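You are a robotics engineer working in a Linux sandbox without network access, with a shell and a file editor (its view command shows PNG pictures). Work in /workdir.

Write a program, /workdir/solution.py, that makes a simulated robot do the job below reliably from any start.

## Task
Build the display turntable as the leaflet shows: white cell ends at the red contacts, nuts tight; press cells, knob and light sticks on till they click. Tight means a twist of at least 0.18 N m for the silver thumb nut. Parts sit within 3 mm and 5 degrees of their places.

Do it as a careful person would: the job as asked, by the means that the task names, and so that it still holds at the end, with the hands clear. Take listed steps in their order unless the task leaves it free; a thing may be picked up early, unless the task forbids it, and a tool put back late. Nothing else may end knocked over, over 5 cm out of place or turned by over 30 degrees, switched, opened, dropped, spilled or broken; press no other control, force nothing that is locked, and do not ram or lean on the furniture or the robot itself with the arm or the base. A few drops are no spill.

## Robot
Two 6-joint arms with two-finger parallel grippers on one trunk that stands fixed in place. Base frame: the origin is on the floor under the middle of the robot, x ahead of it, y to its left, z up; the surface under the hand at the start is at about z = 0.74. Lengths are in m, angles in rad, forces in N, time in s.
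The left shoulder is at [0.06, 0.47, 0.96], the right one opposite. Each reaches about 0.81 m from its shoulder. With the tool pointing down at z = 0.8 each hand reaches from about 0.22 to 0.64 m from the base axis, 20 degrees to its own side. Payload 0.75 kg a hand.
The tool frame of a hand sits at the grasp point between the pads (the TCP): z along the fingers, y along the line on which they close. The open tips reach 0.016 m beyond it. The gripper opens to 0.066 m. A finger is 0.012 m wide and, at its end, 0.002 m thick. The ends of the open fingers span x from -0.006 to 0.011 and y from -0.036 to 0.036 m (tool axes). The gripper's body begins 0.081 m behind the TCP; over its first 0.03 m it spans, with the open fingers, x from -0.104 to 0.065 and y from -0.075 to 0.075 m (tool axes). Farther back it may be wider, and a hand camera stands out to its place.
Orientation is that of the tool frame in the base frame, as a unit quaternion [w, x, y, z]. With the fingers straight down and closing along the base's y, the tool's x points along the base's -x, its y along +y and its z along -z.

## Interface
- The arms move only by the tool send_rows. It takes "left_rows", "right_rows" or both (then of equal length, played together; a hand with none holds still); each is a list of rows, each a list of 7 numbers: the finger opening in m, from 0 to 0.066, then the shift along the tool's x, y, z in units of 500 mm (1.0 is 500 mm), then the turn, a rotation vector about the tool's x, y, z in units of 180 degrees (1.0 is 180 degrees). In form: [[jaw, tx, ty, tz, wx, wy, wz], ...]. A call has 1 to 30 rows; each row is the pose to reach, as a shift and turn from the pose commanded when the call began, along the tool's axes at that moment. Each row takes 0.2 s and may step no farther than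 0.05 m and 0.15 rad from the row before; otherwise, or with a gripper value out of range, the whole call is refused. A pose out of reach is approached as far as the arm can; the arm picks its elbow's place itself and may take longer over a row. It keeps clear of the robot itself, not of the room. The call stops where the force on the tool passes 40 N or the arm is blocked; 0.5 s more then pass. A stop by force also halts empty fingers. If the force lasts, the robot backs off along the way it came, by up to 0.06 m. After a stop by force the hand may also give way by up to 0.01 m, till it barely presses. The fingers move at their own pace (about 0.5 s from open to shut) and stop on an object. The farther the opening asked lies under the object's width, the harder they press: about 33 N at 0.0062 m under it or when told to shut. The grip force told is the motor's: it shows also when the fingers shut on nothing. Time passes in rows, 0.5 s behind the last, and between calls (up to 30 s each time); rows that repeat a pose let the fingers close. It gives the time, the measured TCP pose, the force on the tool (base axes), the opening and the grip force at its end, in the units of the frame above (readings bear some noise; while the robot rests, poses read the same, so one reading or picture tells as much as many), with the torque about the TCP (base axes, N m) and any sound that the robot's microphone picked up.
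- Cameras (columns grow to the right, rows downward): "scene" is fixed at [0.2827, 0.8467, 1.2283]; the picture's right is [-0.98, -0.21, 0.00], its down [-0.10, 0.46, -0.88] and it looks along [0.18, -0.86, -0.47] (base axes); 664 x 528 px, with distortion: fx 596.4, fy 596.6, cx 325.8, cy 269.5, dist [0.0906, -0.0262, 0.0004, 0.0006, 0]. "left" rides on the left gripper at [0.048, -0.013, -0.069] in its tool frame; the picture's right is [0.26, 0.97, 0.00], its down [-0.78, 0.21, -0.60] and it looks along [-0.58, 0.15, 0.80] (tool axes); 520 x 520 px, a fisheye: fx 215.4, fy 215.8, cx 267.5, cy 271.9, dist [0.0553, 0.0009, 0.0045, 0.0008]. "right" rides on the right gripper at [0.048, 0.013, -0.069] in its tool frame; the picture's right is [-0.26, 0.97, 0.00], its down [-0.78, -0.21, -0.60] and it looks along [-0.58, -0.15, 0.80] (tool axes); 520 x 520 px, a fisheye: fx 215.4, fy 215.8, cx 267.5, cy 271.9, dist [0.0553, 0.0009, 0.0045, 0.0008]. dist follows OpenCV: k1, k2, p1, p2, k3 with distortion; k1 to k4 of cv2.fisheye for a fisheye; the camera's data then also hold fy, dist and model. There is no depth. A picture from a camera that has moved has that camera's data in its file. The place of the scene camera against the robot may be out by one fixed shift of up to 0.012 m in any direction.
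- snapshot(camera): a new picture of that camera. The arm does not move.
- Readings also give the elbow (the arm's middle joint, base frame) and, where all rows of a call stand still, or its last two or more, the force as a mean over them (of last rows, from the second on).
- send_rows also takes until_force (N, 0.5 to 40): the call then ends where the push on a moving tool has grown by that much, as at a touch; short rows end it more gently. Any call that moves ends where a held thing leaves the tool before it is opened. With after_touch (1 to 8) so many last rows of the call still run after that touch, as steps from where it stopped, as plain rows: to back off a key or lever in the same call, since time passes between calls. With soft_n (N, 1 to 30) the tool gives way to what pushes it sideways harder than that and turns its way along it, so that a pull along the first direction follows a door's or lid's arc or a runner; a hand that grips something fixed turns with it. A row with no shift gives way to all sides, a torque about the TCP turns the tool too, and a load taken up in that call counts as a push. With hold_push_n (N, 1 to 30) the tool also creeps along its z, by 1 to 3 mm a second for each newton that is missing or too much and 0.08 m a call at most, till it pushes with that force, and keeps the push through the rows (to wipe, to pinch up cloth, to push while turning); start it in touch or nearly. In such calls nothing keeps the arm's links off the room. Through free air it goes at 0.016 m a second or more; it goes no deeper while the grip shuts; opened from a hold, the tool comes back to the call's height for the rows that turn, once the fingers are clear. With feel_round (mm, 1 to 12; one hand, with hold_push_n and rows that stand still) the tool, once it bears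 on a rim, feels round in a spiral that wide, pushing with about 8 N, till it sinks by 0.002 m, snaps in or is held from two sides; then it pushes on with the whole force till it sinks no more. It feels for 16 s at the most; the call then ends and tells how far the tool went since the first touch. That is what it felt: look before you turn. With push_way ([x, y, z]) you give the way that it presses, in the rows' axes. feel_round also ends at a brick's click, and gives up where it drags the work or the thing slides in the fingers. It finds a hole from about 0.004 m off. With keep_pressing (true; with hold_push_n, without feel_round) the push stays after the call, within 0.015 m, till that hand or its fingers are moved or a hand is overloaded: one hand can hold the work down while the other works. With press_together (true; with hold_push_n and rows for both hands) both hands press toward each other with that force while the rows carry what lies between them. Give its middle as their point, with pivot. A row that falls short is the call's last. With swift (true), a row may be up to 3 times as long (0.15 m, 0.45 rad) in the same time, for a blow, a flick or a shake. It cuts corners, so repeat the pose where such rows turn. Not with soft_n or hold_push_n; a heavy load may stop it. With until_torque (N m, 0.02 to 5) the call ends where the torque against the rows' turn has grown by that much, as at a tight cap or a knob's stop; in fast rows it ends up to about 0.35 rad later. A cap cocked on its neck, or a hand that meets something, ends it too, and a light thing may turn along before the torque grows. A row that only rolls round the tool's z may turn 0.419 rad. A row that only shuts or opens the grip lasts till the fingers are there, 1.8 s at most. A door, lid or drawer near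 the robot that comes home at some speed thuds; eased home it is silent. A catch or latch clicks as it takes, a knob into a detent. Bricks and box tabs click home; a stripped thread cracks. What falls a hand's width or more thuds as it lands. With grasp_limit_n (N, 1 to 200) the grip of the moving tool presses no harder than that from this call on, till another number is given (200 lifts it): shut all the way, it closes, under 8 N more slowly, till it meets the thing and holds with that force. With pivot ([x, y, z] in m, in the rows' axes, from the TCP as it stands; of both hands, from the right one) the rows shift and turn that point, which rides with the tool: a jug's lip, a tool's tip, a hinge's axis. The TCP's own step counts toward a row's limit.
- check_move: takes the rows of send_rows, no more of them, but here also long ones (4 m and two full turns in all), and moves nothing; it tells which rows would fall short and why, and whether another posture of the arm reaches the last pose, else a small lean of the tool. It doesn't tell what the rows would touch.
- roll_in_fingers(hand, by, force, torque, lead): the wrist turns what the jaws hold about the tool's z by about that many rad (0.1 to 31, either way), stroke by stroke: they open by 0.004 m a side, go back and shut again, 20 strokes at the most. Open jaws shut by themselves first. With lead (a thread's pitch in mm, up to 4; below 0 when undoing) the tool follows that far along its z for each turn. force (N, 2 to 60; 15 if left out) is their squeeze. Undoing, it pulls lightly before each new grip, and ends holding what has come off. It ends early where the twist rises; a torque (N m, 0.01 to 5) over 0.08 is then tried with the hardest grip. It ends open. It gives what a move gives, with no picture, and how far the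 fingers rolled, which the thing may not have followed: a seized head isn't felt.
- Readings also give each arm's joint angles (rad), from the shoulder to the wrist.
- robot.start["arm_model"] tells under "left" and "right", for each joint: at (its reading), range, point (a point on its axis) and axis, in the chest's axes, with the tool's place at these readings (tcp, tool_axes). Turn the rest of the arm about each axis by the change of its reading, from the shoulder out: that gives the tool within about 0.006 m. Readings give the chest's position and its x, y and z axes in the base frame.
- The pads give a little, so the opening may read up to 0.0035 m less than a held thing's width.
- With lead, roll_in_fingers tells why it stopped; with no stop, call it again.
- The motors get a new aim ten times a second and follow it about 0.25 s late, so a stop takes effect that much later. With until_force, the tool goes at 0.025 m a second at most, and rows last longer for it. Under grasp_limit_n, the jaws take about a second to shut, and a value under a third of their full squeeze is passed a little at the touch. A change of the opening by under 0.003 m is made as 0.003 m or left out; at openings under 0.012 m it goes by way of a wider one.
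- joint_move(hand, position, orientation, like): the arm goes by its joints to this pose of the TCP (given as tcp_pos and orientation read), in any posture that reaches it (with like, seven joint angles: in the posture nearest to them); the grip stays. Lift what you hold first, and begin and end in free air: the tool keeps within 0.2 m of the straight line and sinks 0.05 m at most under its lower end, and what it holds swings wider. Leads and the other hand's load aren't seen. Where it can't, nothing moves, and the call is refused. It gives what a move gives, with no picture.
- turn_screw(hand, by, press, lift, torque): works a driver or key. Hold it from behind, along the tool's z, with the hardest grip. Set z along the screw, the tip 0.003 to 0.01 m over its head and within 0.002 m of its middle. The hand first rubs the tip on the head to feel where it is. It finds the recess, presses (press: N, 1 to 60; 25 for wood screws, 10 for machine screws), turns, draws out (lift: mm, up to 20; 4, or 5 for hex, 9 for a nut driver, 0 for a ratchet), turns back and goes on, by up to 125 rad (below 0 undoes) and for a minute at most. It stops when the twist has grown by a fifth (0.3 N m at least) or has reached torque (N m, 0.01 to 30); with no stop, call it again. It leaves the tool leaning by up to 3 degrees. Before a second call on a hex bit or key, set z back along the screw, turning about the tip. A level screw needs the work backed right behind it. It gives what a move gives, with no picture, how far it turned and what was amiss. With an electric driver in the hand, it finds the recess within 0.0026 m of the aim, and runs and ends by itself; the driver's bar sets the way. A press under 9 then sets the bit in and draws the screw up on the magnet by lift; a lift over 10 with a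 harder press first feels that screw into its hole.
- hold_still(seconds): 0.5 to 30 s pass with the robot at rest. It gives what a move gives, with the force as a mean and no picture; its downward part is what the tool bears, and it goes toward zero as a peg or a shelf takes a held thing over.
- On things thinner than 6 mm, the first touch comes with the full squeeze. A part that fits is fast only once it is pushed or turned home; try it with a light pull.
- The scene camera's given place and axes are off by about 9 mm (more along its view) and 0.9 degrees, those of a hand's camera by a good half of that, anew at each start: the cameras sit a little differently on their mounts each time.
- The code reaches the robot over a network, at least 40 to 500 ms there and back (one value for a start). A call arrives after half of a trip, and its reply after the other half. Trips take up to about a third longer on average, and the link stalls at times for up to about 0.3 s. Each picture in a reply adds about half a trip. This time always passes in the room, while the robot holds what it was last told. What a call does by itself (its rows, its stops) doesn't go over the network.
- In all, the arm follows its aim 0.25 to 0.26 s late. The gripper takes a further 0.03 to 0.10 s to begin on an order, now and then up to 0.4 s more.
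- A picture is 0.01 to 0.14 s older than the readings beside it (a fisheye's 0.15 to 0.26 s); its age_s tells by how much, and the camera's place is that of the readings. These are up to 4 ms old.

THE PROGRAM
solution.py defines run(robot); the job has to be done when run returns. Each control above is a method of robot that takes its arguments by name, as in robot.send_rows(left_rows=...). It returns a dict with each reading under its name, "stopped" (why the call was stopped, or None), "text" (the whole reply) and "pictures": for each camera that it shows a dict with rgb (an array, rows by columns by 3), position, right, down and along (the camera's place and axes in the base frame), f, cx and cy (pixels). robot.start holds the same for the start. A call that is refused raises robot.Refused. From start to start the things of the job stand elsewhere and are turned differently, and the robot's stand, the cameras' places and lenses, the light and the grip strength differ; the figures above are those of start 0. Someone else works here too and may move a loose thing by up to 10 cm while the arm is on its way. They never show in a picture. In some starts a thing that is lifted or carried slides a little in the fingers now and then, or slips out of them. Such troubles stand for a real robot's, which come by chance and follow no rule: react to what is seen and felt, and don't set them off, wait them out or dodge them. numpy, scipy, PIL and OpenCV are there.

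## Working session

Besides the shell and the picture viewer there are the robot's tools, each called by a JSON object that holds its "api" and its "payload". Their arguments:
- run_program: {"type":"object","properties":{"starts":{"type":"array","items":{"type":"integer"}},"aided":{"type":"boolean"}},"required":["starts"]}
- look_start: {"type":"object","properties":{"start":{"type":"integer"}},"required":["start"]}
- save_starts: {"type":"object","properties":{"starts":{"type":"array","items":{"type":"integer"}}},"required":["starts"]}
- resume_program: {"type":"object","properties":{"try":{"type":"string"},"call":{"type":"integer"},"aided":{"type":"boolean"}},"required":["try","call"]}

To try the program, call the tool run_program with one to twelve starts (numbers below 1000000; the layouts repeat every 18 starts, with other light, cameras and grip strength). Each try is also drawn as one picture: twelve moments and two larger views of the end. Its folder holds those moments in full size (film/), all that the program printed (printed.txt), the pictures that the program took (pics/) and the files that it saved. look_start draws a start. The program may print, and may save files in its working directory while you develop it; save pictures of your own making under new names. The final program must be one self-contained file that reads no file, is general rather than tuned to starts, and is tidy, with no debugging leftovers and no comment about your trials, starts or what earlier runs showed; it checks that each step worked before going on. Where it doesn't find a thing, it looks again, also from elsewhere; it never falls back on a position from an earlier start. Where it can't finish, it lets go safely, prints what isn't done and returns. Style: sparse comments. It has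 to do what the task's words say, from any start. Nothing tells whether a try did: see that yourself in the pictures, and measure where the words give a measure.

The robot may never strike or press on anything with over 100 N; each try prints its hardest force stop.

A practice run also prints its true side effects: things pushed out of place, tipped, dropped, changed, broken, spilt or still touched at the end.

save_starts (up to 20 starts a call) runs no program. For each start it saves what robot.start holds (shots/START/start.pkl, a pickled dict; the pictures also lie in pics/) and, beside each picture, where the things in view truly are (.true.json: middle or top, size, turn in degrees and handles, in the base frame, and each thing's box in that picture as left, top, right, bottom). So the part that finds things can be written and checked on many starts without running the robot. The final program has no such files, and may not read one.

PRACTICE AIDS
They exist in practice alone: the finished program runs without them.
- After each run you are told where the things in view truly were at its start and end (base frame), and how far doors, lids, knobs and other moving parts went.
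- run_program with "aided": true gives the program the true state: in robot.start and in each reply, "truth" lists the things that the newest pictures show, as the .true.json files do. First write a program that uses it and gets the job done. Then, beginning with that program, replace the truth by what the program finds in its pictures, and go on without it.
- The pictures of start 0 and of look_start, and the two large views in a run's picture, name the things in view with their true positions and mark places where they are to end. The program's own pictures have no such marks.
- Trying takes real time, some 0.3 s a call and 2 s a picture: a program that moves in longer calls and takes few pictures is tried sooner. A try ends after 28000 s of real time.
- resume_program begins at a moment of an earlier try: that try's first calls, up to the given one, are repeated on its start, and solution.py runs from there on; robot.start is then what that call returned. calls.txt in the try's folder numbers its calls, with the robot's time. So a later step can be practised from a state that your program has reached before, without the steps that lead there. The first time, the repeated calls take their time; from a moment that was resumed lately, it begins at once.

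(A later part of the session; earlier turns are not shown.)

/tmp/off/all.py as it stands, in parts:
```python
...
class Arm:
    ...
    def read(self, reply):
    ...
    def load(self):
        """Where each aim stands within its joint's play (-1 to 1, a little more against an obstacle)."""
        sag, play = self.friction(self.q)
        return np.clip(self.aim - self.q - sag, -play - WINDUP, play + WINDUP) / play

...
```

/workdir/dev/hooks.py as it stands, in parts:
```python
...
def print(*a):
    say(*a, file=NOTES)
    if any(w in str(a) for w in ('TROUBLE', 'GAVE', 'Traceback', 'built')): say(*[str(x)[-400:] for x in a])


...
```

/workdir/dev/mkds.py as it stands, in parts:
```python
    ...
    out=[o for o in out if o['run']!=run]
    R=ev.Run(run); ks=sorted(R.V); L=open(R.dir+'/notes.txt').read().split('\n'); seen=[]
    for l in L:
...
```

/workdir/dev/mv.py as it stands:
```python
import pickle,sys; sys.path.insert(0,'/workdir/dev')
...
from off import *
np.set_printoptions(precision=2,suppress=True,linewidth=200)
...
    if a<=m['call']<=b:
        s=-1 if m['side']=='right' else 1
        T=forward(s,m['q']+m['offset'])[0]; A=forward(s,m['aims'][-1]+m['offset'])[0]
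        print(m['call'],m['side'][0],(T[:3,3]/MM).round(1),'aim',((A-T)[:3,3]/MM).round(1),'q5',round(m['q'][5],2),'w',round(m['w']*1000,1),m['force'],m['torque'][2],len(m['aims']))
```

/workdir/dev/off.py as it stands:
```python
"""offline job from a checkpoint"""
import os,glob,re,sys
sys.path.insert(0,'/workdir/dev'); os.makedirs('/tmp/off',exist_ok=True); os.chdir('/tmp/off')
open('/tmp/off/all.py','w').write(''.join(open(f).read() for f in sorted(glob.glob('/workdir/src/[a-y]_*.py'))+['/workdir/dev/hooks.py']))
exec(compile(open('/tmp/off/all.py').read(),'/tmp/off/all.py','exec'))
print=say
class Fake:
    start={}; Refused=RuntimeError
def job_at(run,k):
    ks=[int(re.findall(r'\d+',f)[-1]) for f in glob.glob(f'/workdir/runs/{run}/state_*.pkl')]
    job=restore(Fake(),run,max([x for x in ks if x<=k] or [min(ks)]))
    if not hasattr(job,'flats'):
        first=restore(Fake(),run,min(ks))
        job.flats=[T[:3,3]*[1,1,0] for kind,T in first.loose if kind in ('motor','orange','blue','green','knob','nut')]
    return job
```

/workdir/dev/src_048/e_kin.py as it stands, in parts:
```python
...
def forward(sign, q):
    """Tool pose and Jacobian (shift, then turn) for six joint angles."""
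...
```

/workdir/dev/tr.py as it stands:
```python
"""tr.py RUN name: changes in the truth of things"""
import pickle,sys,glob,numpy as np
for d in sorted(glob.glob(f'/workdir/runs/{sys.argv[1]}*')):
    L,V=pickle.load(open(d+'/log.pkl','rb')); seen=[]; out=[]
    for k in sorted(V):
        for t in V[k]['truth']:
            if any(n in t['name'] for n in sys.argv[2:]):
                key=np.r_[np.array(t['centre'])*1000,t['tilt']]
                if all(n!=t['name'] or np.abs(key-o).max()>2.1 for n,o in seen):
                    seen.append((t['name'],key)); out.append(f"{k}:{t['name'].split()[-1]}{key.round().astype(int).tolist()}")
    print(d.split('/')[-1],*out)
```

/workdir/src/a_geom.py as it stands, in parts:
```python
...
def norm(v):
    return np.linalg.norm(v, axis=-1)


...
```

View /workdir/runs/053_start40/film.png

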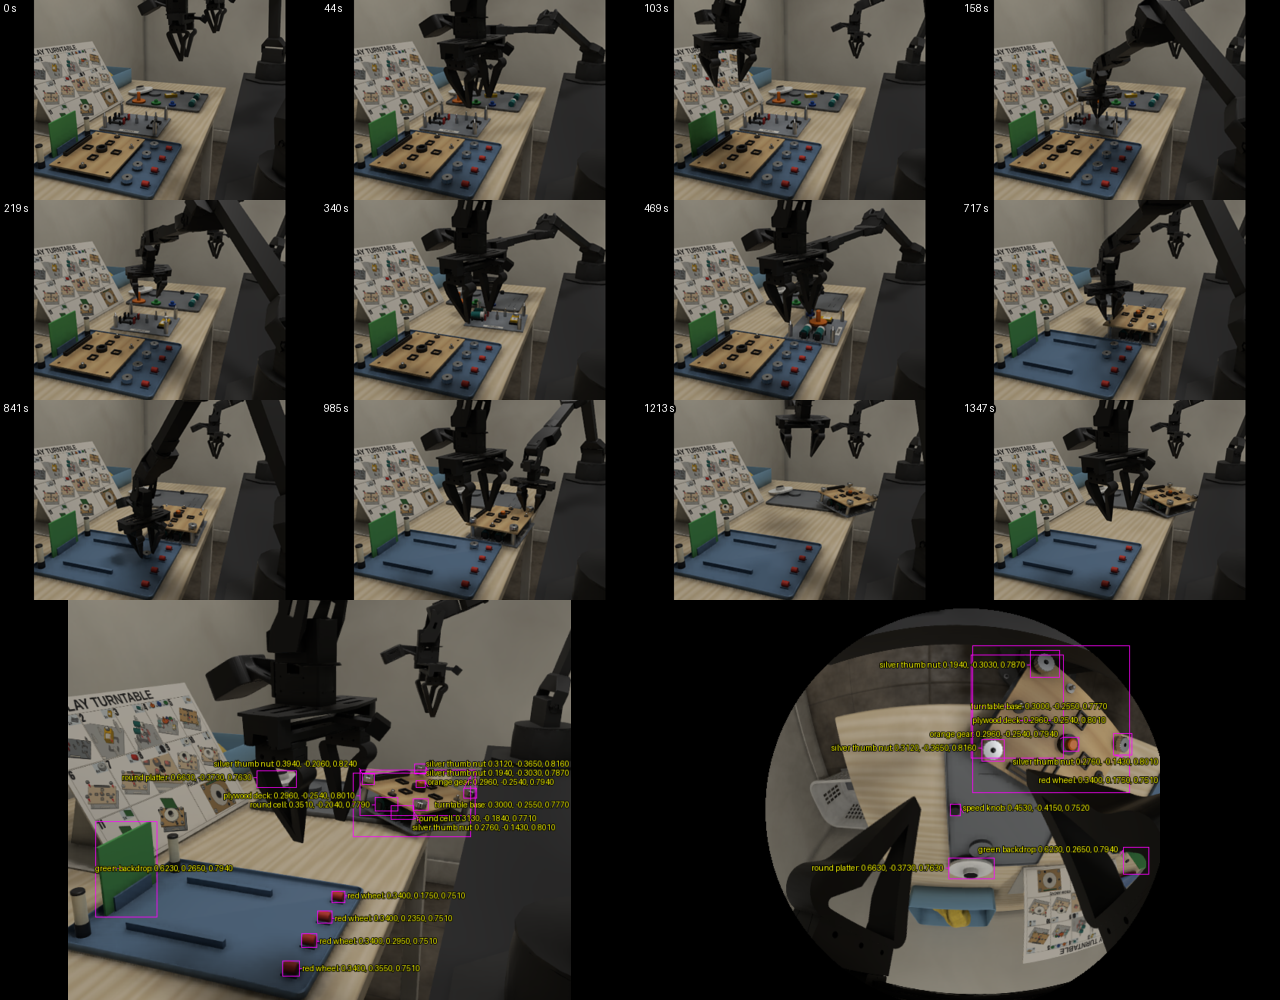

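```bash
cd /workdir; grep -H "  pull" runs/053_*/notes.txt | sed 's/runs\/053_//; s/\/notes.txt//' | awk '{$2="";print}' | paste - - - | column -t | cut -c1-170; echo; grep -H "  pull" runs/052_start40/notes.txt | cut -d: -f2; cat src/f_arm.py
```

```text
388@599   pull 0.00293 [-1.2 1.8 -10.6]
478@732   pull -0.0988 [-1.2 1.4 -10.9]
577@887   pull 0.114 [-0.6 -4.1 -5.4]
828@1359   pull 5.39 [0.3 1.8 -3.1]
836@1373   pull 0.226 [-0.8 -0.3 -10.6]


# ---------------------------------------------------------------- arm control

OPEN = 0.066
STIFFNESS = np.array([80.0, 260, 200, 125, 125, 10])
HAIR = np.array([2.5, 3, 3, 0.5, 0.5, 3]) * 1e-3
DRAG = np.array([7, 0, 0, 0, 9, 8]) * 1e-3
WINDUP = np.array([4, 5, 5, 6, 7, 12]) * 1e-3


class Arm:
    """A joint only follows once its aim leads it by its play, so every move is planned in joint space."""

    def __init__(self, robot, side):
        self.robot, self.side, self.sign = robot, side, 1 if side == 'left' else -1
        self.offset, self.jaw, self.clicked = np.zeros(6), OPEN, False
        self.read(robot.start)
        self.aim, self.home = self.q, self.aimed(np.array([0.3, 0.4 * self.sign, 0.95]))

    def read(self, reply):
        def get(name):
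            return np.array(reply[f'{self.side}_{name}'])

        q = get('joint angles')[[0, 1, 3, 4, 5, 6]]
        T, J = forward(self.sign, q)
        R = Rotation.from_quat(np.roll(get('orientation'), -1)).as_matrix()
        weight = np.repeat([15, 0.7], 3)
        J, miss = J * weight[:, None], np.r_[get('tcp_pos') - T[:3, 3], rotvec(R @ T[:3, :3].T)] * weight
        self.q = q + np.linalg.solve(J.T @ J + np.eye(6), J.T @ miss)
        self.width, self.force, self.torque = float(get('grip_width')), get('wrist_force'), get('wrist_torque')
        heard = str(reply.get('heard'))
        self.clicked = 'pop' not in heard and (self.clicked or 'snap' in heard)

    @property
    def tool(self):
        return forward(self.sign, self.q + self.offset)[0]

    def joints(self, T):
        q = inverse(self.sign, T)
        if q is None or q[2] < JOINT_LOW[2]:
            raise Trouble(f'the {self.side} hand cannot reach {T[:3, 3].round(3)}')
        return q - self.offset

    def aimed(self, p, tilt=0.0, spin=0.0):
        """Tool pose at p, the fingers leaning away from the shoulder by tilt."""
        d = p - shoulder(self.sign)
        return pose(p, rot_z(np.arctan2(d[1], d[0])) @ rot_y(-tilt) @ TOOL_DOWN @ rot_z(spin))

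    def jump(self, q):
        """A move to an absolute pose, after which the commanded pose is known."""
        T = forward(self.sign, q)[0]
        orientation = np.roll(Rotation.from_matrix(T[:3, :3]).as_quat(), 1)
        self.read(self.robot.joint_move(hand=self.side, position=T[:3, 3].tolist(), orientation=orientation.tolist(),
                                        like=np.insert(q, 2, 0).tolist()))
        self.aim = q

    def rows(self, aims):
        back = inv(forward(self.sign, self.aim)[0])
        steps = [back @ forward(self.sign, q)[0] for q in aims]
        return [[float(self.jaw), *(S[:3, 3] / 0.5).tolist(), *(rotvec(S[:3, :3]) / np.pi).tolist()] for S in steps]

    def send(self, aims):
        play({self: aims})

    def set_jaw(self, jaw):
        set_jaws({self: jaw})

    def ramp(self, a, b, step, swing=0.12):
        d = forward(self.sign, (a + b) / 2)[1] @ (b - a)
        n = int(max(norm(d[:3]) / step, norm(d[3:]) / swing, np.abs(b - a).max() / 0.12)) + 1
        return list(np.linspace(a, b, n + 1)[1:])

    def friction(self, q):
        """Sag and play of each joint."""
        reach = norm((forward(self.sign, q)[0][:3, 3] - shoulder(self.sign))[:2])
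        return np.array([0, -42 * reach, -10, 0, -1, 0]) * 1e-3, np.array([4.2, 25 * reach, 8, 1.2, 2.5, 5]) * 1e-3

    def load(self):
        """Where each aim stands within its joint's play (-1 to 1, a little more against an obstacle)."""
        sag, play = self.friction(self.q)
        return np.clip(self.aim - self.q - sag, -play - WINDUP, play + WINDUP) / play

    def leads(self, goals):
        """For each of the joint angles in goals, the aims at the start and at the end of the way there."""
        q, load = self.q, self.load()
        for goal in goals:
            load = np.where(goal > q, np.maximum(load, 0.8), np.where(goal < q, np.minimum(load, -0.8), load))
            yield [at + sag + play * load for at in (q, goal) for sag, play in [self.friction(at)]]
            q = goal

    def plan(self, goals, step=0.04):
        aims = [self.aim]
        for start, end in self.leads(goals):
            if np.abs(start - aims[-1]).max() > 6e-3:
                aims += self.ramp(aims[-1], start, 0.04)
            aims += self.ramp(aims[-1], end, step)
        return aims[1:]

    def follow(self, goals, step=0.04):
        self.send(self.plan(goals, step))

    def path(self, a, b):
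        turn, shift = rotvec(b[:3, :3] @ a[:3, :3].T), b[:3, 3] - a[:3, 3]
        shares = np.linspace(0, 1, int(norm(shift) / 0.015) + 2)[1:]
        return [self.joints(pose(a[:3, 3] + t * shift, rot(t * turn) @ a[:3, :3])) for t in shares]

    def line(self, T, step=0.015):
        self.follow(self.path(self.tool, T), step)

    def rise(self, height):
        T = self.tool
        self.line(self.raised(T, T[2, 3] + height))

    def nudge(self, T, step=0.004):
        """A short move that leaves alone the joints which would have to turn back by a hair."""
        move = self.joints(T) - self.q
        idle = (np.abs(move) < HAIR) & (self.load() * np.sign(move) < 0.6)
        J = forward(self.sign, self.q)[1] * np.array([1, 1, 0.2, 0.02, 0.02, 0.05])[:, None]
        free = J[:, ~idle]
        move[~idle] += np.linalg.solve(free.T @ free + 1e-4 * np.eye(free.shape[1]), free.T @ J[:, idle] @ move[idle])
        self.follow([self.q + np.where(idle, 0, move)], step)

    def miss(self, T):
        return self.tool[:3, 3] - T[:3, 3]

    def settle(self, T, tolerance, tries=4):
        for _ in range(tries):
            miss = self.miss(T)
            if norm(miss[:2]) < tolerance and abs(miss[2]) < 2.5 * tolerance:
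                break
            self.nudge(T)

    def bearing(self, force):
        """The aim that presses straight down with this force, or pulls up with a negative one."""
        sag, play = self.friction(self.q)
        J = forward(self.sign, self.q)[1]
        return self.q + sag + play * np.sign(force) * np.array([0, 1, 1, 0, 0, 0]) - force * J[2] / STIFFNESS

    def sideways(self, offset):
        """The move of waist and wrist alone that shifts the tool by this offset (x, y, turn)."""
        move = np.zeros(6)
        move[[0, 4, 5]] = np.linalg.solve(forward(self.sign, self.q)[1][[0, 1, 5]][:, [0, 4, 5]], offset)
        return move

    def bear(self, force, T=None):
        """Presses with this force, steering back over T where one is given."""
        move = self.sideways([0, 0, 0] if T is None else -self.miss(T) * [1, 1, 0])
        aim = self.bearing(force) + move + np.clip(move, -DRAG / 2, DRAG / 2)
        self.send(self.ramp(self.aim, aim, 0.008) + [aim])

    def rub(self, offsets, force):
        """Slides the tool through these offsets while it presses with this force."""
        aims, last = [self.aim], 0
        for move in map(self.sideways, offsets):
            aims += self.ramp(aims[-1], self.bearing(force) + move + np.clip(3 * (move - last), -DRAG, DRAG), 0.0035, 0.015)
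            last = move
        self.send(aims[1:])

    def slack(self):
        return self.q + self.friction(self.q)[0]

    def relax(self):
        self.send(self.ramp(self.aim, self.slack(), 0.04))

    def roll(self, angle, aim):
        """Turns the last joint to this angle while the others keep this aim."""
        angles = np.linspace(self.aim[5], angle, int(abs(angle - self.aim[5]) / 0.4) + 2)
        self.send([np.r_[aim[:5], a] for a in angles])

    def raised(self, T, height):
        """T lifted to this height, and drawn toward the shoulder as far as it takes to reach it."""
        T = pose([*T[:2, 3], max(T[2, 3], height)], T[:3, :3])
        inward = unit((shoulder(self.sign) - T[:3, 3]) * [1, 1, 0])
        while norm(wrist(T) - shoulder(self.sign)) > 0.598:
            T[:3, 3] += 0.002 * inward
        return T

    def route(self, T, height):
        """Joint angles on the way up to this height, across and down to T."""
        start = self.tool
        here, there = self.raised(start, height), self.raised(T, height)
        a, b = self.joints(here), self.joints(there)
        count = int(max(norm(there[:3, 3] - here[:3, 3]) / 0.1, np.abs(b - a).max() / 0.5)) + 2
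        across = [pose(here[:3, 3] + t * (there - here)[:3, 3], forward(self.sign, a + t * (b - a) + self.offset)[0][:3, :3])
                  for t in np.linspace(0, 1, count)[1:-1]]
        return ([a] * int(here[2, 3] > start[2, 3] + 0.004) + [self.joints(self.raised(at, 0)) for at in across] + [b]
                + [self.joints(T)] * int(there[2, 3] > T[2, 3] + 0.002))


def play(plans):
    """Sends each arm through its aims, all at once."""
    count = max(len(aims) for aims in plans.values())
    for first in range(0, count, 30):
        chunk = {arm: [aims[min(i, len(aims) - 1)] for i in range(first, min(first + 30, count))] for arm, aims in plans.items()}
        reply = next(iter(plans)).robot.send_rows(**{f'{arm.side}_rows': arm.rows(aims) for arm, aims in chunk.items()})
        for arm, aims in chunk.items():
            arm.read(reply)
            arm.aim = arm.slack() if reply['stopped'] else aims[-1]
        if reply['stopped'] or 'out of reach' in reply['text']:
            raise Stopped(reply['stopped'] or 'a pose was out of reach')


def set_jaws(openings):
    for arm, jaw in openings.items():
        arm.jaw = min(jaw, OPEN)
    play({arm: [arm.aim] * 2 for arm in openings})bash: column: command not found
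```

```bash
cd /workdir; grep -H "  pull" runs/053_*/notes.txt | sed 's/runs\/053_start//; s/\/notes.txt:/ /' | awk '{printf "%s %s %.1f %s | ", $1,$2,$4,$7; if (NR%4==0) print ""}'; echo; python3 dev/mv.py 053_start40 795 801 2>&1 | cut -c1-220;  python3 dev/mv.py 053_start40 612 616 2>&1 | cut -c1-220; cat src/i_rig.py; cat src/g_hand.py
```

```text
37 433@738 0.4 -10.3] | 37 523@892 0.7 -9.2] | 37 615@1050 4.2 -9.3] | 37 715@1231 -0.1 -9.9] | 
40 401@590 0.0 -11.8] | 40 499@732 -0.0 -10.4] | 40 614@902 4.3 -3.8] | 40 615@904 11.9 -3.1] | 
40 625@920 0.1 -7.5] | 40 626@921 1.1 -10.3] | 40 797@1154 2.8 -8.3] | 40 798@1155 6.0 -8.8] | 
41 390@730 -0.0 -11.5] | 41 469@884 -0.0 -11.3] | 41 565@1072 -0.1 -10.4] | 41 664@1267 -0.2 -10.8] | 
44 320@583 0.3 -11.0] | 44 400@729 0.3 -10.4] | 44 503@918 0.1 -10.2] | 44 600@1101 0.2 -10.8] | 
45 395@667 0.5 -10.0] | 45 473@804 0.6 -11.3] | 45 555@947 1.1 -9.4] | 45 657@1125 0.5 -10.2] | 
47 424@660 0.0 -11.2] | 47 524@821 0.2 -11.0] | 47 603@952 -0.1 -9.8] | 47 673@1071 0.0 -11.2] | 
49 377@648 0.1 -11.0] | 49 483@827 0.1 -11.2] | 49 564@968 0.3 -10.2] | 49 648@1111 0.3 -7.8] | 
49 649@1112 0.4 -9.4] | 51 385@592 0.9 -7.7] | 51 386@593 1.6 -10.4] | 51 468@726 0.4 -10.6] | 
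51 568@884 0.8 -11.0] | 51 672@1050 0.1 -11.1] | 
795 r [393.5 -83.  810.9] aim [4.1 0.5 4.2] q5 -0.12 w 23.0 [-4.5 -6.3  7.6] -0.07 1
796 r [394.1 -82.1 809.7] aim [-0.7 -1.   2. ] q5 2.88 w 23.0 [ 2.2 -0.1  7.2] 0.05 9
797 r [395.  -80.8 812.6] aim [ 8.6  9.6 27.4] q5 2.88 w 23.0 [-3.7 -7.1 -8.3] -0.02 6
798 r [397.1 -78.6 815.7] aim [ 8.5 10.3 31.7] q5 2.87 w 23.0 [-3.6 -5.5 -8.8] -0.03 3
799 r [393.6 -79.1 818.8] aim [11.3  7.2 37.2] q5 2.86 w 23.0 [  0.1   0.6 -12.3] -0.08 2
612 r [284.6 -83.4 813.5] aim [4.5 0.9 3.8] q5 -0.03 w 23.2 [-1.9 -4.2  5.8] 0.04 3
613 r [270.1 -77.9 808.7] aim [14.5 -5.6  5.5] q5 2.87 w 23.0 [-2.8  3.   2.2] 0.16 9
614 r [271.6 -72.4 813. ] aim [ 5.4  7.4 19.3] q5 2.87 w 23.0 [ 0.   0.7 -3.8] -0.05 5
615 r [273.5 -65.6 820.6] aim [ 5.9  7.7 20.1] q5 2.87 w 23.0 [ 0.8 -0.4 -3.1] -0.02 3
616 r [273.4 -65.3 831.1] aim [ 6.2  7.7 21.1] q5 2.86 w 23.0 [ 0.   0.  -3.2] -0.04 1


# ---------------------------------------------------------------- the turntable

DECK_SEAT = pose([0, 0, 45 * MM])


def seat(x, y, z, yaw=0.0, lay=np.eye(4)):
    return pose(np.array([x, y, z]) * MM, rot_z(yaw)) @ lay


STEPS = [('motor', seat(*CRADLE, 5, np.pi / 2)), *[('cell', seat(*at, 22, 0, LYING)) for at in BEDS],
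         *[(gear, seat(*at, 24)) for gear, at in PINS.items()], ('deck', DECK_SEAT),
         *[('nut', seat(*at, 50)) for at in POSTS],
         *[('wheel', seat(x, y, 57, np.arctan2(y, x), LYING)) for x, y in POCKETS],
         ('knob', seat(*SHAFT, 52.8)), ('platter', seat(0, 0, 64)), *[('stick', seat(*at, 53.1)) for at in PEGS],
         ('backdrop', seat(*SLOT, 50))]


class Rig:
    """The base and what has been built on it."""

    def __init__(self):
        self.T, self.built = None, []

    def count(self, kind):
        return sum(name == kind for name, _ in self.built)

    def scene(self):
        return [] if self.T is None else [(BASE, self.T)] + [(PARTS[name].body, self.T @ at) for name, at in self.built]

    def face(self):
        """The body by which the rig is recognised, and the things that only stand behind or before it."""
        if not self.count('deck'):
            return BASE, [(PARTS[name].body, at) for name, at in self.built]
        firm = ('deck', 'nut', 'knob')
        sharp, vague = zip(*(PARTS[name].body.pieces(at[:3, 3]) for name, at in self.built if name in firm))
        rest = [(PARTS[name].body, at) for name, at in self.built if name not in firm]
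        return Body(*np.vstack(sharp), vague=np.vstack(vague)), [(BASE, np.eye(4)), *rest]

    def fit(self, view, T, shift, turn, others=()):
        body, rest = self.face()
        return locate(view, body, T, shift, turn, [*((other, T @ at) for other, at in rest), *others])

    def see(self, view, shift=3.0, turn=1.5, others=()):
        """Refits the pose from a view; tells whether that worked."""
        found = self.fit(view, on_table(*self.T[:2, 3], yaw_of(self.T)), [shift, shift, 0.8], [0.4, 0.4, turn], others)
        if found.score > 0.45:
            self.T = found.T
        return found.score > 0.45

    def search(self, view, centre, reach):
        """The best fit anywhere within reach of centre, or None."""
        body, at = (DECK, DECK_SEAT) if self.count('deck') else (BASE, np.eye(4))
        guesses = spot(view, body, headings(TABLE_TOP @ at, 360, 10), [WOOD], centre, reach)[:2]
        fits = [self.fit(view, T @ inv(at) @ twin, 8, [3, 3, 5]) for _, T in guesses for twin in turns(0, 180)]
        return max((found for found in fits if found.score > 0.45), key=lambda found: found.score, default=None)


# ---------------------------------------------------------------- an arm with its camera

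TABLE_Z = 0.74
TABLE_TOP = pose([0, 0, TABLE_Z])
TIP = np.array([3, 0, 17]) * MM


class Hand(Arm):
    def __init__(self, robot, side):
        super().__init__(robot, side)
        self.setting = [(TABLE, TABLE_TOP)]
        self.mount = self.first_mount = measure_mount(View(robot.start['pictures'][side]), self.sign, self.width)[0]

    def look(self):
        self.read(self.robot.hold_still(seconds=0.5))
        view = View(self.robot.snapshot(camera=self.side)['pictures'][self.side], finger_blockers(self.mount, self.width))
        view.hand, view.q = self, self.q
        return view

    def camera(self, q):
        return forward(self.sign, q + self.offset)[0] @ self.mount


def staged(view, others):
    """The table and these bodies in the frame of a view's camera."""
    back = inv(view.hand.camera(view.q))
    return [(body, back @ T) for body, T in (*view.hand.setting, *others)]


def locate(view, body, T, shift, turn, others=(), axes=np.eye(3)):
    """Fits a body near pose T; shift (mm) and turn (degrees) are the doubts along and about the axes."""
    camera = view.hand.camera(view.q)
    back = inv(camera)
    doubt = freedom(back @ pose(T[:3, 3], axes), np.array(shift) * MM, np.array(turn) * DEG)
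    found = view.fit_body(body, back @ T, doubt, staged(view, others))
    found.seen, found.T = found.T, camera @ found.T
    return found


def on_table(x, y, yaw):
    return pose([x, y, TABLE_Z], rot_z(yaw))


def calibrate(hands, sights):
    """Joint offsets and camera mounts from views of the base; each is a hand, its joint angles and the pose seen."""
    doubt = np.tile(np.r_[25, 7, 7, 45, 30, 35, 0.3, 0.3, 0.7, 5, 5, 5] * 1e-3, 2)

    def adopt(x):
        for hand, v in zip(hands, (x[:24] * doubt).reshape(2, 12)):
            hand.offset = v[:6]
            hand.mount = pose(TIP + v[6:9], rot(v[9:])) @ pose(-TIP) @ hand.first_mount

    def misses(x):
        adopt(x)
        out = [x[:24]]
        for hand, q, seen in sights:
            D = inv(on_table(*x[24:])) @ hand.camera(q) @ seen
            out += [D[:3, 3] / (0.4 * MM), rotvec(D[:3, :3]) / (0.2 * DEG)]
        return np.concatenate(out)

    T = sights[0][0].camera(sights[0][1]) @ sights[0][2]
    best = least_squares(misses, np.r_[np.zeros(24), T[:2, 3], yaw_of(T)], loss='soft_l1', f_scale=3, x_scale='jac', xtol=1e-4)
    adopt(best.x)
    return on_table(*best.x[24:]), np.sqrt(np.mean(best.fun[24:] ** 2))
```

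```bash
cd /workdir; cat dev/mv.py | head -20; cat > /tmp/up.py <<'E'
import sys,pickle,glob,numpy as np
src=''.join(open(f'/workdir/src/{n}.py').read() for n in ('a_geom','e_kin'))
exec(open('/workdir/src/a_geom.py').read()); exec(open('/workdir/src/e_kin.py').read())
for run in sorted(glob.glob('/workdir/runs/053_*'))+sorted(glob.glob('/workdir/runs/052_*')):
    try: M=pickle.load(open(run+'/moves.pkl','rb'))
    except Exception: continue
    out={'left':[],'right':[]}
    for m in M:
        s=1 if m['side']=='left' else -1
        a=forward(s,m['q0']+m['offset'])[0][:3,3]; b=forward(s,m['q']+m['offset'])[0][:3,3]
        if 0.004<b[2]-a[2]<0.04 and 0.8<b[2]<0.86 and np.linalg.norm((b-a)[:2])<0.01 and abs(b[1])<0.2: out[m['side']].append(m['force'][2])
    print(run[-12:],*[f"{k} n{len(v)} {np.percentile(v,[0,10,50,90]).round(1)}" for k,v in out.items() if v])
E
python3 /tmp/up.py
```

```text
import pickle,sys; sys.path.insert(0,'/workdir/dev')
RUN,a,b=sys.argv[1],int(sys.argv[2]),int(sys.argv[3])
from off import *
np.set_printoptions(precision=2,suppress=True,linewidth=200)
for m in pickle.load(open(f'/workdir/runs/{RUN}/moves.pkl','rb')):
    if a<=m['call']<=b:
        s=-1 if m['side']=='right' else 1
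        T=forward(s,m['q']+m['offset'])[0]; A=forward(s,m['aims'][-1]+m['offset'])[0]
        print(m['call'],m['side'][0],(T[:3,3]/MM).round(1),'aim',((A-T)[:3,3]/MM).round(1),'q5',round(m['q'][5],2),'w',round(m['w']*1000,1),m['force'],m['torque'][2],len(m['aims']))
/053_start37 left n17 [-9.3 -3.9 -3.1 -2.5] right n13 [-5.5 -4.3 -3.9 -3.1]
/053_start40 left n7 [-3.7 -3.7 -3.3 -1.5] right n21 [-15.  -14.5  -3.5  -3. ]
/053_start41 left n13 [-4.2 -3.9 -3.3 -2.9] right n15 [-5.1 -4.5 -3.3 -0.4]
/053_start44 left n12 [-4.2 -4.1 -3.  -2.5] right n14 [-4.8 -4.2 -3.2 -2. ]
/053_start45 left n15 [-4.8 -4.2 -3.6 -2.9] right n15 [-4.3 -3.8 -3.3 -0.9]
/053_start47 left n14 [-4.4 -4.  -3.1 -0.4] right n14 [-4.  -3.9 -3.  -1.5]
/053_start49 left n13 [-4.6 -4.3 -2.8 -2.3] right n13 [-4.  -4.  -3.7 -2.8]
/053_start51 left n13 [-4.1 -3.7 -3.1 -2.6] right n16 [-4.9 -4.4 -3.2 -2.8]
/052_start37 left n15 [-4.3 -4.  -3.4  0.6] right n13 [-4.2 -4.  -3.4 -2.7]
/052_start38 left n15 [-4.7 -3.4 -2.9 -0.1] right n14 [-4.1 -3.9 -3.4 -2.2]
/052_start39 left n16 [-3.9 -3.8 -3.4 -0.7] right n14 [-4.8 -3.7 -3.3 -1.5]
/052_start40 left n8 [-15.8  -7.3  -3.2  -1.9] right n19 [-4.3 -3.8 -3.3 -1.9]
/052_start41 left n15 [-4.6 -4.2 -3.6 -2.2] right n15 [-4.5 -4.  -3.1 -1.8]
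/052_start42 left n16 [-4.6 -4.3 -3.2 -1.2] right n18 [-4.5 -4.2 -3.   0.5]
/052_start46 left n14 [-4.1 -4.  -3.2 -0.5] right n15 [-5.3 -3.7 -3.4 -2.4]
/052_start51 left n21 [-4.8 -4.5 -3.5 -2.5] right n16 [-4.9 -4.6 -3.6 -2.8]
```

```bash
cd /workdir; python3 dev/mv.py 053_start40 622 730 2>&1 | awk '{print}' | sed 's/aim \[[^]]*\]//' | cut -c1-110 | awk 'NR<14 || NR>48'; python3 dev/tr.py 053_start40 "silver thumb nut" "turntable base" 2>&1 | tail -25 | cut -c1-200
```

```text
622 r [286.6 -79.9 812.7]  q5 -0.04 w 23.0 [-0.7 -1.8  6.4] -0.04 3
623 r [286.8 -79.8 810.7]  q5 -0.04 w 23.0 [1.8 2.1 6.1] -0.04 2
624 r [288.6 -72.5 809.3]  q5 2.88 w 23.0 [3.6 4.6 0.5] 0.06 9
625 r [288.4 -72.1 809.4]  q5 2.88 w 23.0 [-1.7 -5.4 -7.5] -0.07 5
626 r [287.5 -71.2 810.4]  q5 2.88 w 23.0 [ -2.   -4.  -10.3] -0.08 2
627 r [286.9 -71.3 809.1]  q5 2.87 w 23.0 [ 0.8 -1.   9.4] -0.06 5
628 r [286.3 -72.  806.6]  q5 2.87 w 34.0 [1.5 0.4 6.7] -0.04 2
629 r [283.8 -71.  807.4]  q5 -1.99 w 34.4 [-2.1 -4.1  0.6] -0.04 14
630 r [284.4 -70.5 806.1]  q5 -2.05 w 34.4 [ 3.   4.6 -0.9] -0.07 3
631 r [285.  -70.8 806.2]  q5 -2.05 w 34.4 [ 3.4  3.9 -2. ] 0.0 1
632 r [285.6 -71.7 807. ]  q5 -2.05 w 34.0 [ 4.6  4.9 -3.2] 0.05 2
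633 r [285.7 -76.1 806.2]  q5 -2.05 w 21.2 [2.8 3.5 0.1] 0.05 2
634 r [285.2 -75.3 806.1]  q5 2.88 w 21.4 [ 0.1 -1.9  0.3] 0.07 14
670 r [260.  -63.6 806.2]  q5 2.89 w 34.0 [-0.3 -1.   0.1] 0.09 2
671 r [258.5 -62.1 806.5]  q5 -1.99 w 34.0 [-1.3 -4.8  0.2] -0.05 14
672 r [260.  -61.1 806.5]  q5 -2.06 w 34.0 [-0.3  1.7  1.8] -0.04 2
673 r [260.4 -61.5 806. ]  q5 -2.05 w 34.0 [0.1 4.1 6.2] 0.01 1
674 r [260.6 -62.2 805.9]  q5 -2.04 w 33.7 [0.9 7.1 5.2] 0.01 3
675 r [261.  -64.8 805.7]  q5 -2.03 w 24.7 [-0.2  2.   2.7] 0.02 2
676 r [264.7 -65.8 805.6]  q5 1.66 w 24.5 [ 1.2 -4.6  3.2] 0.16 11
677 r [262.6 -64.5 805.9]  q5 1.96 w 23.0 [ 1.6 -1.9 -0.1] 0.11 2
678 r [262.6 -64.4 805.8]  q5 2.26 w 23.0 [ 0.4 -3.4 -1.9] 0.14 2
679 r [262.8 -64.3 805.8]  q5 2.56 w 23.0 [ 0.9 -1.7 -1.4] 0.11 2
680 r [263.  -64.2 805.8]  q5 2.86 w 23.0 [ 2.3 -1.4  1.4] 0.1 2
681 r [261.3 -62.6 805.8]  q5 2.87 w 34.0 [1.6 0.8 1.2] 0.03 2
682 r [259.1 -60.4 806.5]  q5 -1.99 w 34.6 [ 0.3 -2.   0.8] -0.04 14
683 r [258.1 -61.1 805.7]  q5 -2.05 w 34.0 [-2.8 -4.3  6.7] -0.06 3
684 r [258.3 -61.1 805.6]  q5 -2.05 w 33.8 [-2.4 -2.6  8.3] -0.01 3
685 r [258.3 -60.9 805.6]  q5 -2.05 w 34.4 [-2.  1. 12.] -0.08 3
686 r [259.3 -64.  805.6]  q5 -2.04 w 24.7 [-3.8 -3.5 13.2] -0.05 2
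687 r [259.  -63.  805.9]  q5 -1.76 w 24.7 [-0.1 -1.3 -1.7] 0.13 2
688 r [259.4 -62.2 805.7]  q5 -1.46 w 24.7 [-0.6 -4.4 -3.1] 0.11 2
689 r [260.2 -61.3 805.8]  q5 -1.16 w 24.7 [ 1.3  1.8 -4.1] 0.1 2
690 r [261.1 -60.8 806. ]  q5 -0.86 w 24.7 [ 3.2  2.1 -6. ] 0.15 2
691 r [261.7 -60.9 806. ]  q5 -0.56 w 24.7 [ 3.5  1.3 -5. ] 0.12 2
692 r [262.7 -60.9 805.9]  q5 -0.25 w 24.7 [ 2.9  1.5 -6.2] 0.08 2
693 r [263.6 -61.5 805.9]  q5 0.05 w 24.7 [ 1.7 -0.3 -4. ] 0.09 2
694 r [264.6 -62.1 805.9]  q5 0.34 w 24.7 [ 4.4  1.6 -2.6] 0.08 2
695 r [264.8 -63.  805.8]  q5 0.65 w 24.7 [ 4.8  0.7 -2.9] 0.07 2
696 r [265.1 -63.9 805.8]  q5 0.94 w 24.7 [ 3.3 -1.8 -2.2] 0.03 2
697 r [265.1 -64.5 806. ]  q5 1.25 w 24.7 [ 2.8 -2.3 -2.2] 0.13 2
698 r [264.8 -65.6 805.8]  q5 1.54 w 24.7 [ 3.4 -2.2  5. ] 0.15 2
699 r [264.2 -66.3 806.1]  q5 1.84 w 24.7 [ 0.  -5.1  4.2] 0.2 2
700 r [263.5 -67.  805.9]  q5 2.14 w 24.7 [ 1.1 -4.2  7.3] 0.14 2
701 r [262.3 -67.1 805.8]  q5 2.45 w 24.7 [ 0.5 -5.5  6. ] 0.14 2
702 r [261.4 -67.2 806.1]  q5 2.74 w 24.7 [-0.6 -6.   4.8] 0.13 2
703 r [261.  -67.1 806.1]  q5 2.88 w 24.7 [-1.  -8.7  4.6] 0.15 2
704 r [257.6 -62.  806.1]  q5 2.89 w 34.6 [-0.1 -1.8  0.1] 0.03 2
705 r [256.1 -60.3 806.7]  q5 -2.0 w 34.6 [-1.  -3.1  0.1] -0.07 14
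706 r [255.3 -60.  805.8]  q5 -2.05 w 34.7 [-3.6 -3.1  7.8] -0.13 3
707 r [255.5 -60.  805.8]  q5 -2.05 w 35.1 [-2.6  1.  14.7] -0.17 4
708 r [255.4 -60.1 805.8]  q5 -2.05 w 34.9 [-3.2 -0.3 15.4] -0.12 3
709 r [256.  -63.8 805.8]  q5 -2.04 w 24.3 [-6.3 -8.2 16.3] -0.03 2
710 r [255.8 -62.2 805.9]  q5 -1.76 w 24.3 [ 0.1 -2.9 -3.1] 0.16 2
711 r [256.7 -60.8 806. ]  q5 -1.46 w 24.3 [ 1.9  1.  -2.2] 0.08 2
712 r [257.5 -59.8 806. ]  q5 -1.15 w 24.1 [ 1.7  0.1 -4.9] 0.13 2
713 r [259.1 -60.6 806.1]  q5 -0.85 w 23.2 [ 3.8  1.  -3.2] 0.11 2
714 r [259.9 -60.4 805.9]  q5 -0.55 w 23.2 [ 3.9  3.5 -4.5] 0.08 2
715 r [261.1 -60.6 805.8]  q5 -0.25 w 23.2 [ 5.8  3.4 -1.8] 0.08 2
716 r [261.6 -61.  805.8]  q5 0.04 w 23.2 [ 4.9  1.1 -3.8] 0.12 2
717 r [262.8 -61.8 805.9]  q5 0.35 w 23.2 [ 3.6  0.  -3.6] 0.09 2
718 r [263.4 -62.7 805.9]  q5 0.64 w 23.2 [ 4.7  1.6 -2.3] 0.12 2
719 r [263.9 -64.1 805.9]  q5 0.95 w 23.2 [ 3.7 -0.5 -1.1] 0.07 2
720 r [263.9 -65.  805.7]  q5 1.25 w 23.2 [ 4.3 -1.  -0.1] 0.09 2
721 r [263.5 -66.1 805.8]  q5 1.54 w 23.2 [ 4.6 -0.9  5.8] 0.17 2
722 r [262.7 -67.1 805.8]  q5 1.84 w 23.2 [ 2.1 -3.5  3.7] 0.23 2
723 r [262.3 -67.5 805.7]  q5 2.0 w 23.2 [ 3.3 -3.5  5.9] 0.29 2
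724 r [261.7 -67.8 805.8]  q5 2.15 w 23.2 [ 2.2 -5.3  6.5] 0.26 2
725 r [261.2 -67.9 805.8]  q5 2.3 w 23.2 [ 0.6 -5.7  7.5] 0.33 2
726 r [260.8 -67.8 805.9]  q5 2.44 w 23.2 [-0.8 -7.3  5.6] 0.35 2
727 r [260.1 -67.9 805.9]  q5 2.59 w 23.4 [-0.6 -8.5  5.3] 0.35 2
728 r [259.6 -67.8 805.9]  q5 2.74 w 23.4 [ 0.  -6.4  2.5] 0.38 2
729 r [259.1 -67.5 806.1]  q5 2.87 w 23.6 [ 0.9 -4.7  1.8] 0.43 2
730 r [259.1 -67.5 806.1]  q5 2.87 w 23.6 [-1.5 -4.  -2.1] -0.02 1
053_start40 5:base[508, 22, 770, 0] 5:nut[385, 355, 752, 0] 5:nut[385, 295, 752, 0] 83:base[475, 6, 770, 0] 130:base[445, -14, 770, 0] 150:base[381, -64, 770, 0] 243:base[357, 15, 770, 0] 394:nut[287,
```

```bash
cd /workdir; python3 dev/mv.py 053_start40 582 591 2>&1 | cut -c1-120; python3 dev/mv.py 053_start40 759 767 2>&1 | cut -c1-120; grep -h gripped runs/053_*/notes.txt | tr -d '[]' | awk '{z=$5; if (z<-2 || z>2.5 || $3*$3+$4*$4>5) print}' | head -30; sed -n 1,100p src/h_parts.py
```

```text
582 r [312.3 -29.3 845.5] aim [ 6.2  3.2 10.2] q5 0.74 w 66.1 [-2.9 -7.5  0.3] 0.1 14
585 r [312.8 -28.2 845.6] aim [ 5.7  2.1 10.1] q5 0.74 w 37.1 [-0.8 -2.8  0.2] 0.02 2
586 r [312.8 -30.5 811.7] aim [ 7.9 -1.8  5.5] q5 0.74 w 37.1 [-0.4  1.3  2. ] 0.07 4
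587 r [312.6 -31.1 809.5] aim [ 8.3 -2.5  6.5] q5 0.74 w 37.1 [0.  1.3 1.6] 0.03 1
588 r [313.7 -30.5 809.6] aim [10.2  0.8 12. ] q5 0.74 w 37.1 [-3.3 -5.5 -0.5] 0.04 2
589 r [313.1 -31.2 807.8] aim [ 8.9  1.3 19.9] q5 0.75 w 37.1 [ 2.8  7.1 -1.9] 0.03 2
590 r [312.7 -32.1 806.9] aim [ 9.4  2.3 20.7] q5 0.74 w 23.8 [3.4 7.4 1.8] 0.07 2
591 r [311.5 -32.2 835.8] aim [ 9.3  6.  25.3] q5 0.74 w 23.8 [-0.3  1.8 -3.6] -0.03 4
761 r [289.1 -23.7 844.1] aim [ 4.5  4.5 11.5] q5 -0.66 w 36.5 [-2.1 -5.5  0.5] -0.06 2
762 r [289.7 -23.1 809.6] aim [ 5.1 -0.6  6.2] q5 -0.66 w 36.5 [ 1.5 -0.6  2.3] 0.04 4
763 r [289.3 -26.5 807.3] aim [ 6.7 -0.8  8. ] q5 -0.65 w 36.5 [-1.4 -2.2  2.8] 0.1 1
764 r [289.5 -24.9 806.6] aim [ 7.9  2.2 18.8] q5 -0.64 w 36.5 [ 2.2  6.4 -2. ] 0.03 2
765 r [288.8 -25.7 806. ] aim [ 8.8  2.5 22.1] q5 -0.65 w 36.5 [ 2.3  3.5 -4.6] -0.08 2
766 r [288.6 -26.5 806.1] aim [ 9.   3.2 22. ] q5 -0.65 w 23.2 [1.9 3.6 0.4] -0.06 2
767 r [289.4 -24.8 835. ] aim [ 7.   4.8 25.1] q5 -0.66 w 23.2 [ 0.2  0.4 -4.3] -0.07 4
91@205   gripped -2.1 -0.9 -1.7 26.9
289@520   gripped 0.9 1.5 2.7 14.6
382@666   gripped -2.2 -1.7 -0.9 27.3
1039@1733   gripped -0.1 0.5 -2.8 14.3
253@405   gripped 0.2 3.3 -0.9 14.6
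336@502   gripped -1.7 2.5 -0.9 14.4
590@875   gripped -2.8 1.1 -3.6 23.8
766@1121   gripped -2.8 -0.7 -3.2 23.2
569@1046   gripped -0.1 0.3 -2.3 24.8
808@1468   gripped 0.5 -2.7 3.8 14.2
869@1565   gripped -0.3 0.7 -2.1 2.9
190@348   gripped 0.1 -0.1 -2.4 49.1
271@476   gripped -0.6 0.6 -2.3 14.6
463@787   gripped 0.2 0.3 -2.3 23.1
977@1614   gripped 3.2 -0.1 6.5 36.9
997@1643   gripped 4.4 0.2 6.6 36.9
903@1443   gripped 6.1 -3.0 20.1 28.2
113@235   gripped -2.9 0.0 -0.8 49
450@775   gripped 1.7 -2.9 0.1 25
724@1240   gripped 2.0 1.2 -1.5 14.7
768@1316   gripped 0.0 -0.5 -2.3 14.7
840@1441   gripped 2.0 1.1 -1.7 42.9
929@1572   gripped -1.7 0.4 -4.7 2.9
558@871   gripped -0.5 -0.4 -3.5 24.7
637@999   gripped 2.3 -1.1 0.4 23.1
659@1032   gripped -0.3 0.1 -2.4 24.4
935@1434   gripped -0.8 0.3 -2.9 14.3
965@1478   gripped -3.2 -0.4 -4.3 3.1


# ---------------------------------------------------------------- parts and grips

PINCH = np.array([2, 0, 10]) * MM
FINGER_RINGS = [(16, -3, 9, 2.5), (11, -5, 10, 5), (6, -7, 11, 7), (0, -9, 12, 9), (-7, -12, 13, 12), (-14, -14, 15, 15),
                (-22, -17, 17, 19), (-32, -21, 19, 28), (-44, -25, 22, 39), (-58, -28, 23, 39)]
PALM = np.array([(x, y, -81) for x in np.linspace(-104, 65, 14) for y in np.linspace(-75, 75, 11)]
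                + [(x, y, -62) for x in (40, 52, 64) for y in (-26, -13, 0, 13, 26)]) * MM
LYING = pose(R=rot_y(np.pi / 2))
LEANS = np.arange(-42, 64, 7) * DEG
TRAY_Z = TABLE_Z + 4 * MM


def gripper_points(jaw):
    fingers = [(x, side * (jaw / MM / 2 + y), z) for z, x0, x1, thick in FINGER_RINGS
               for x in np.linspace(x0, x1, 3 if z > -10 else 5) for y in (thick / 3, thick) for side in SIDES]
    return np.vstack([np.array(fingers) * MM, PALM])


def grip(x, y, floor, heading=0, tilt=0):
    """Tool pose that pinches at (x, y) with the fingertips at the height floor (mm, degrees)."""
    R = rot_z(heading * DEG) @ rot_y(-tilt * DEG) @ TOOL_DOWN
    drop = 7 * np.cos(tilt * DEG) + max(6 * np.sin(tilt * DEG), -4 * np.sin(tilt * DEG))
    return pose(np.array([x, y, floor + drop]) * MM - R @ PINCH, R)


def squared(hold, planned):
    """The hold once the pads have centred the part and turned its faces to theirs."""
    side, pinch = planned[:3, 1], apply(hold, PINCH)
    R = rot(np.cross(hold[:3, 1], side)) @ hold[:3, :3]
    return pose(pinch - side * (side @ (pinch - planned[:3, 3])) - R @ PINCH, R)


def turns(*degrees):
    return [pose(R=rot_z(a * DEG)) for a in degrees]


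def resting(height, period=1, step=1, lay=np.eye(4)):
    """The poses in which a thing may lie this high (mm) over the table."""
    return headings(lifted(TABLE_TOP, height * MM) @ lay, period, step)


class Part:
    """A kind of part. Its grips are tool poses in its frame, its twins the turns that leave it as it is.

    It meets its seat entry mm above it, and can be seated about leeway mm beyond an upright hand's reach.
    One that has to click is pushed with up to click newtons while it is held."""

    def __init__(self, name, side, body, rests, width=0, grips=(), twins=(), entry=0, leeway=0, click=0):
        self.name, self.side, self.body, self.rests, self.width = name, side, body, rests, width * MM
        self.grips, self.twins, self.entry, self.leeway, self.click = grips, twins, entry * MM, leeway * MM, click
        self.ajar, self.tall = self.width + (0.007 if width > 10 else 0.028), bool(body.hi[:, 2].max() > 0.055)

    def tilt(self, T):
        """How far the part at T is from lying as it should."""
        return abs(lean_of(T) - lean_of(self.rests[0]))

    def rolled(self, T):
        """T turned about the part's axis so that a lying part has its x downward, as its grips expect."""
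        return T @ pose(R=rot_z(np.arctan2(-T[2, 1], -T[2, 0]) * (self.rests[0][2, 2] < 0.5)))

    def fills(self, width):
        return max(self.width - 4.5 * MM, 1 * MM) < width < self.width + 2.5 * MM


ROUND, ROLLS, TILTS = turns(*range(0, 360, 15)), turns(0, -8, 8, -16, 16), range(0, 40, 4)
BOTH_WAYS = [(heading, tilt) for heading in (0, 180) for tilt in (0, 6, 12, 18, 24, -6, -12)]


def upright(floor):
    return [grip(0, 0, floor, 0, tilt) for tilt in TILTS]


def lying(floor):
    return [inv(LYING) @ grip(0, 0, floor, 90 + way, tilt) for way, tilt in BOTH_WAYS]


# Large things come first, as each is looked for in what the earlier ones leave of a picture.
PARTS = {
    'deck': Part('deck', 'left', DECK, resting(15, 360, 10), 30,
                 [grip(0, 0, 6.5, h, t) for h in range(0, 360, 15) for t in (0, 6, 12)], turns(0), 25, 40),
    'backdrop': Part('backdrop', 'left', BACKDROP, resting(4, 180, 15), 4,
                     [grip(x, 0, 85, *way) for x in (0, -25, 25) for way in BOTH_WAYS], turns(0, 180), 9.5, 50),
    'left tray': Part('left tray', 'left', LEFT_TRAY, resting(0, 180, 6)),
    'nut': Part('thumb nut', 'left', NUT, resting(4), 25, [grip(0, 0, 4) @ pose([PINCH[0], 0, 0])], ROUND, 9, 12),
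    'wheel': Part('wheel', 'left', WHEEL, resting(11, 180, 30, LYING), 16, lying(-1), ROLLS, 4.5, 60),
    'stick': Part('light stick', 'left', STICK, resting(4), 16, upright(23), ROUND, 8.3, 60, 29),
    'platter': Part('platter', 'right', PLATTER, resting(14), 43, upright(8.5), ROUND, 6.5, 100),
    'orange': Part('orange gear', 'right', ORANGE_GEAR, resting(4), 16, upright(24), ROUND, 17, 100),
    'right tray': Part('right tray', 'right', RIGHT_TRAY, resting(0, 180, 6)),
    'motor': Part('motor', 'right', MOTOR, resting(4, 360, 20), 28, [grip(-2, 0, 3.5, *way) for way in BOTH_WAYS], turns(0), 7.5, 40),
    'blue': Part('blue gear', 'right', BLUE_GEAR, resting(4), 16, upright(9), ROUND, 17, 100),
    'green': Part('green gear', 'right', GREEN_GEAR, resting(4), 16, upright(9), ROUND, 17, 100),
    'cell': Part('cell', 'right', CELL, resting(17, 360, 20, LYING), 49, lying(6.5), ROLLS, 17.6, 40, 13),
    'knob': Part('knob', 'right', KNOB, resting(4), 20, upright(3), ROUND, 9.8, 60, 17),
}


def crosswise(kind, z, width, headings=range(0, 360, 12)):
```

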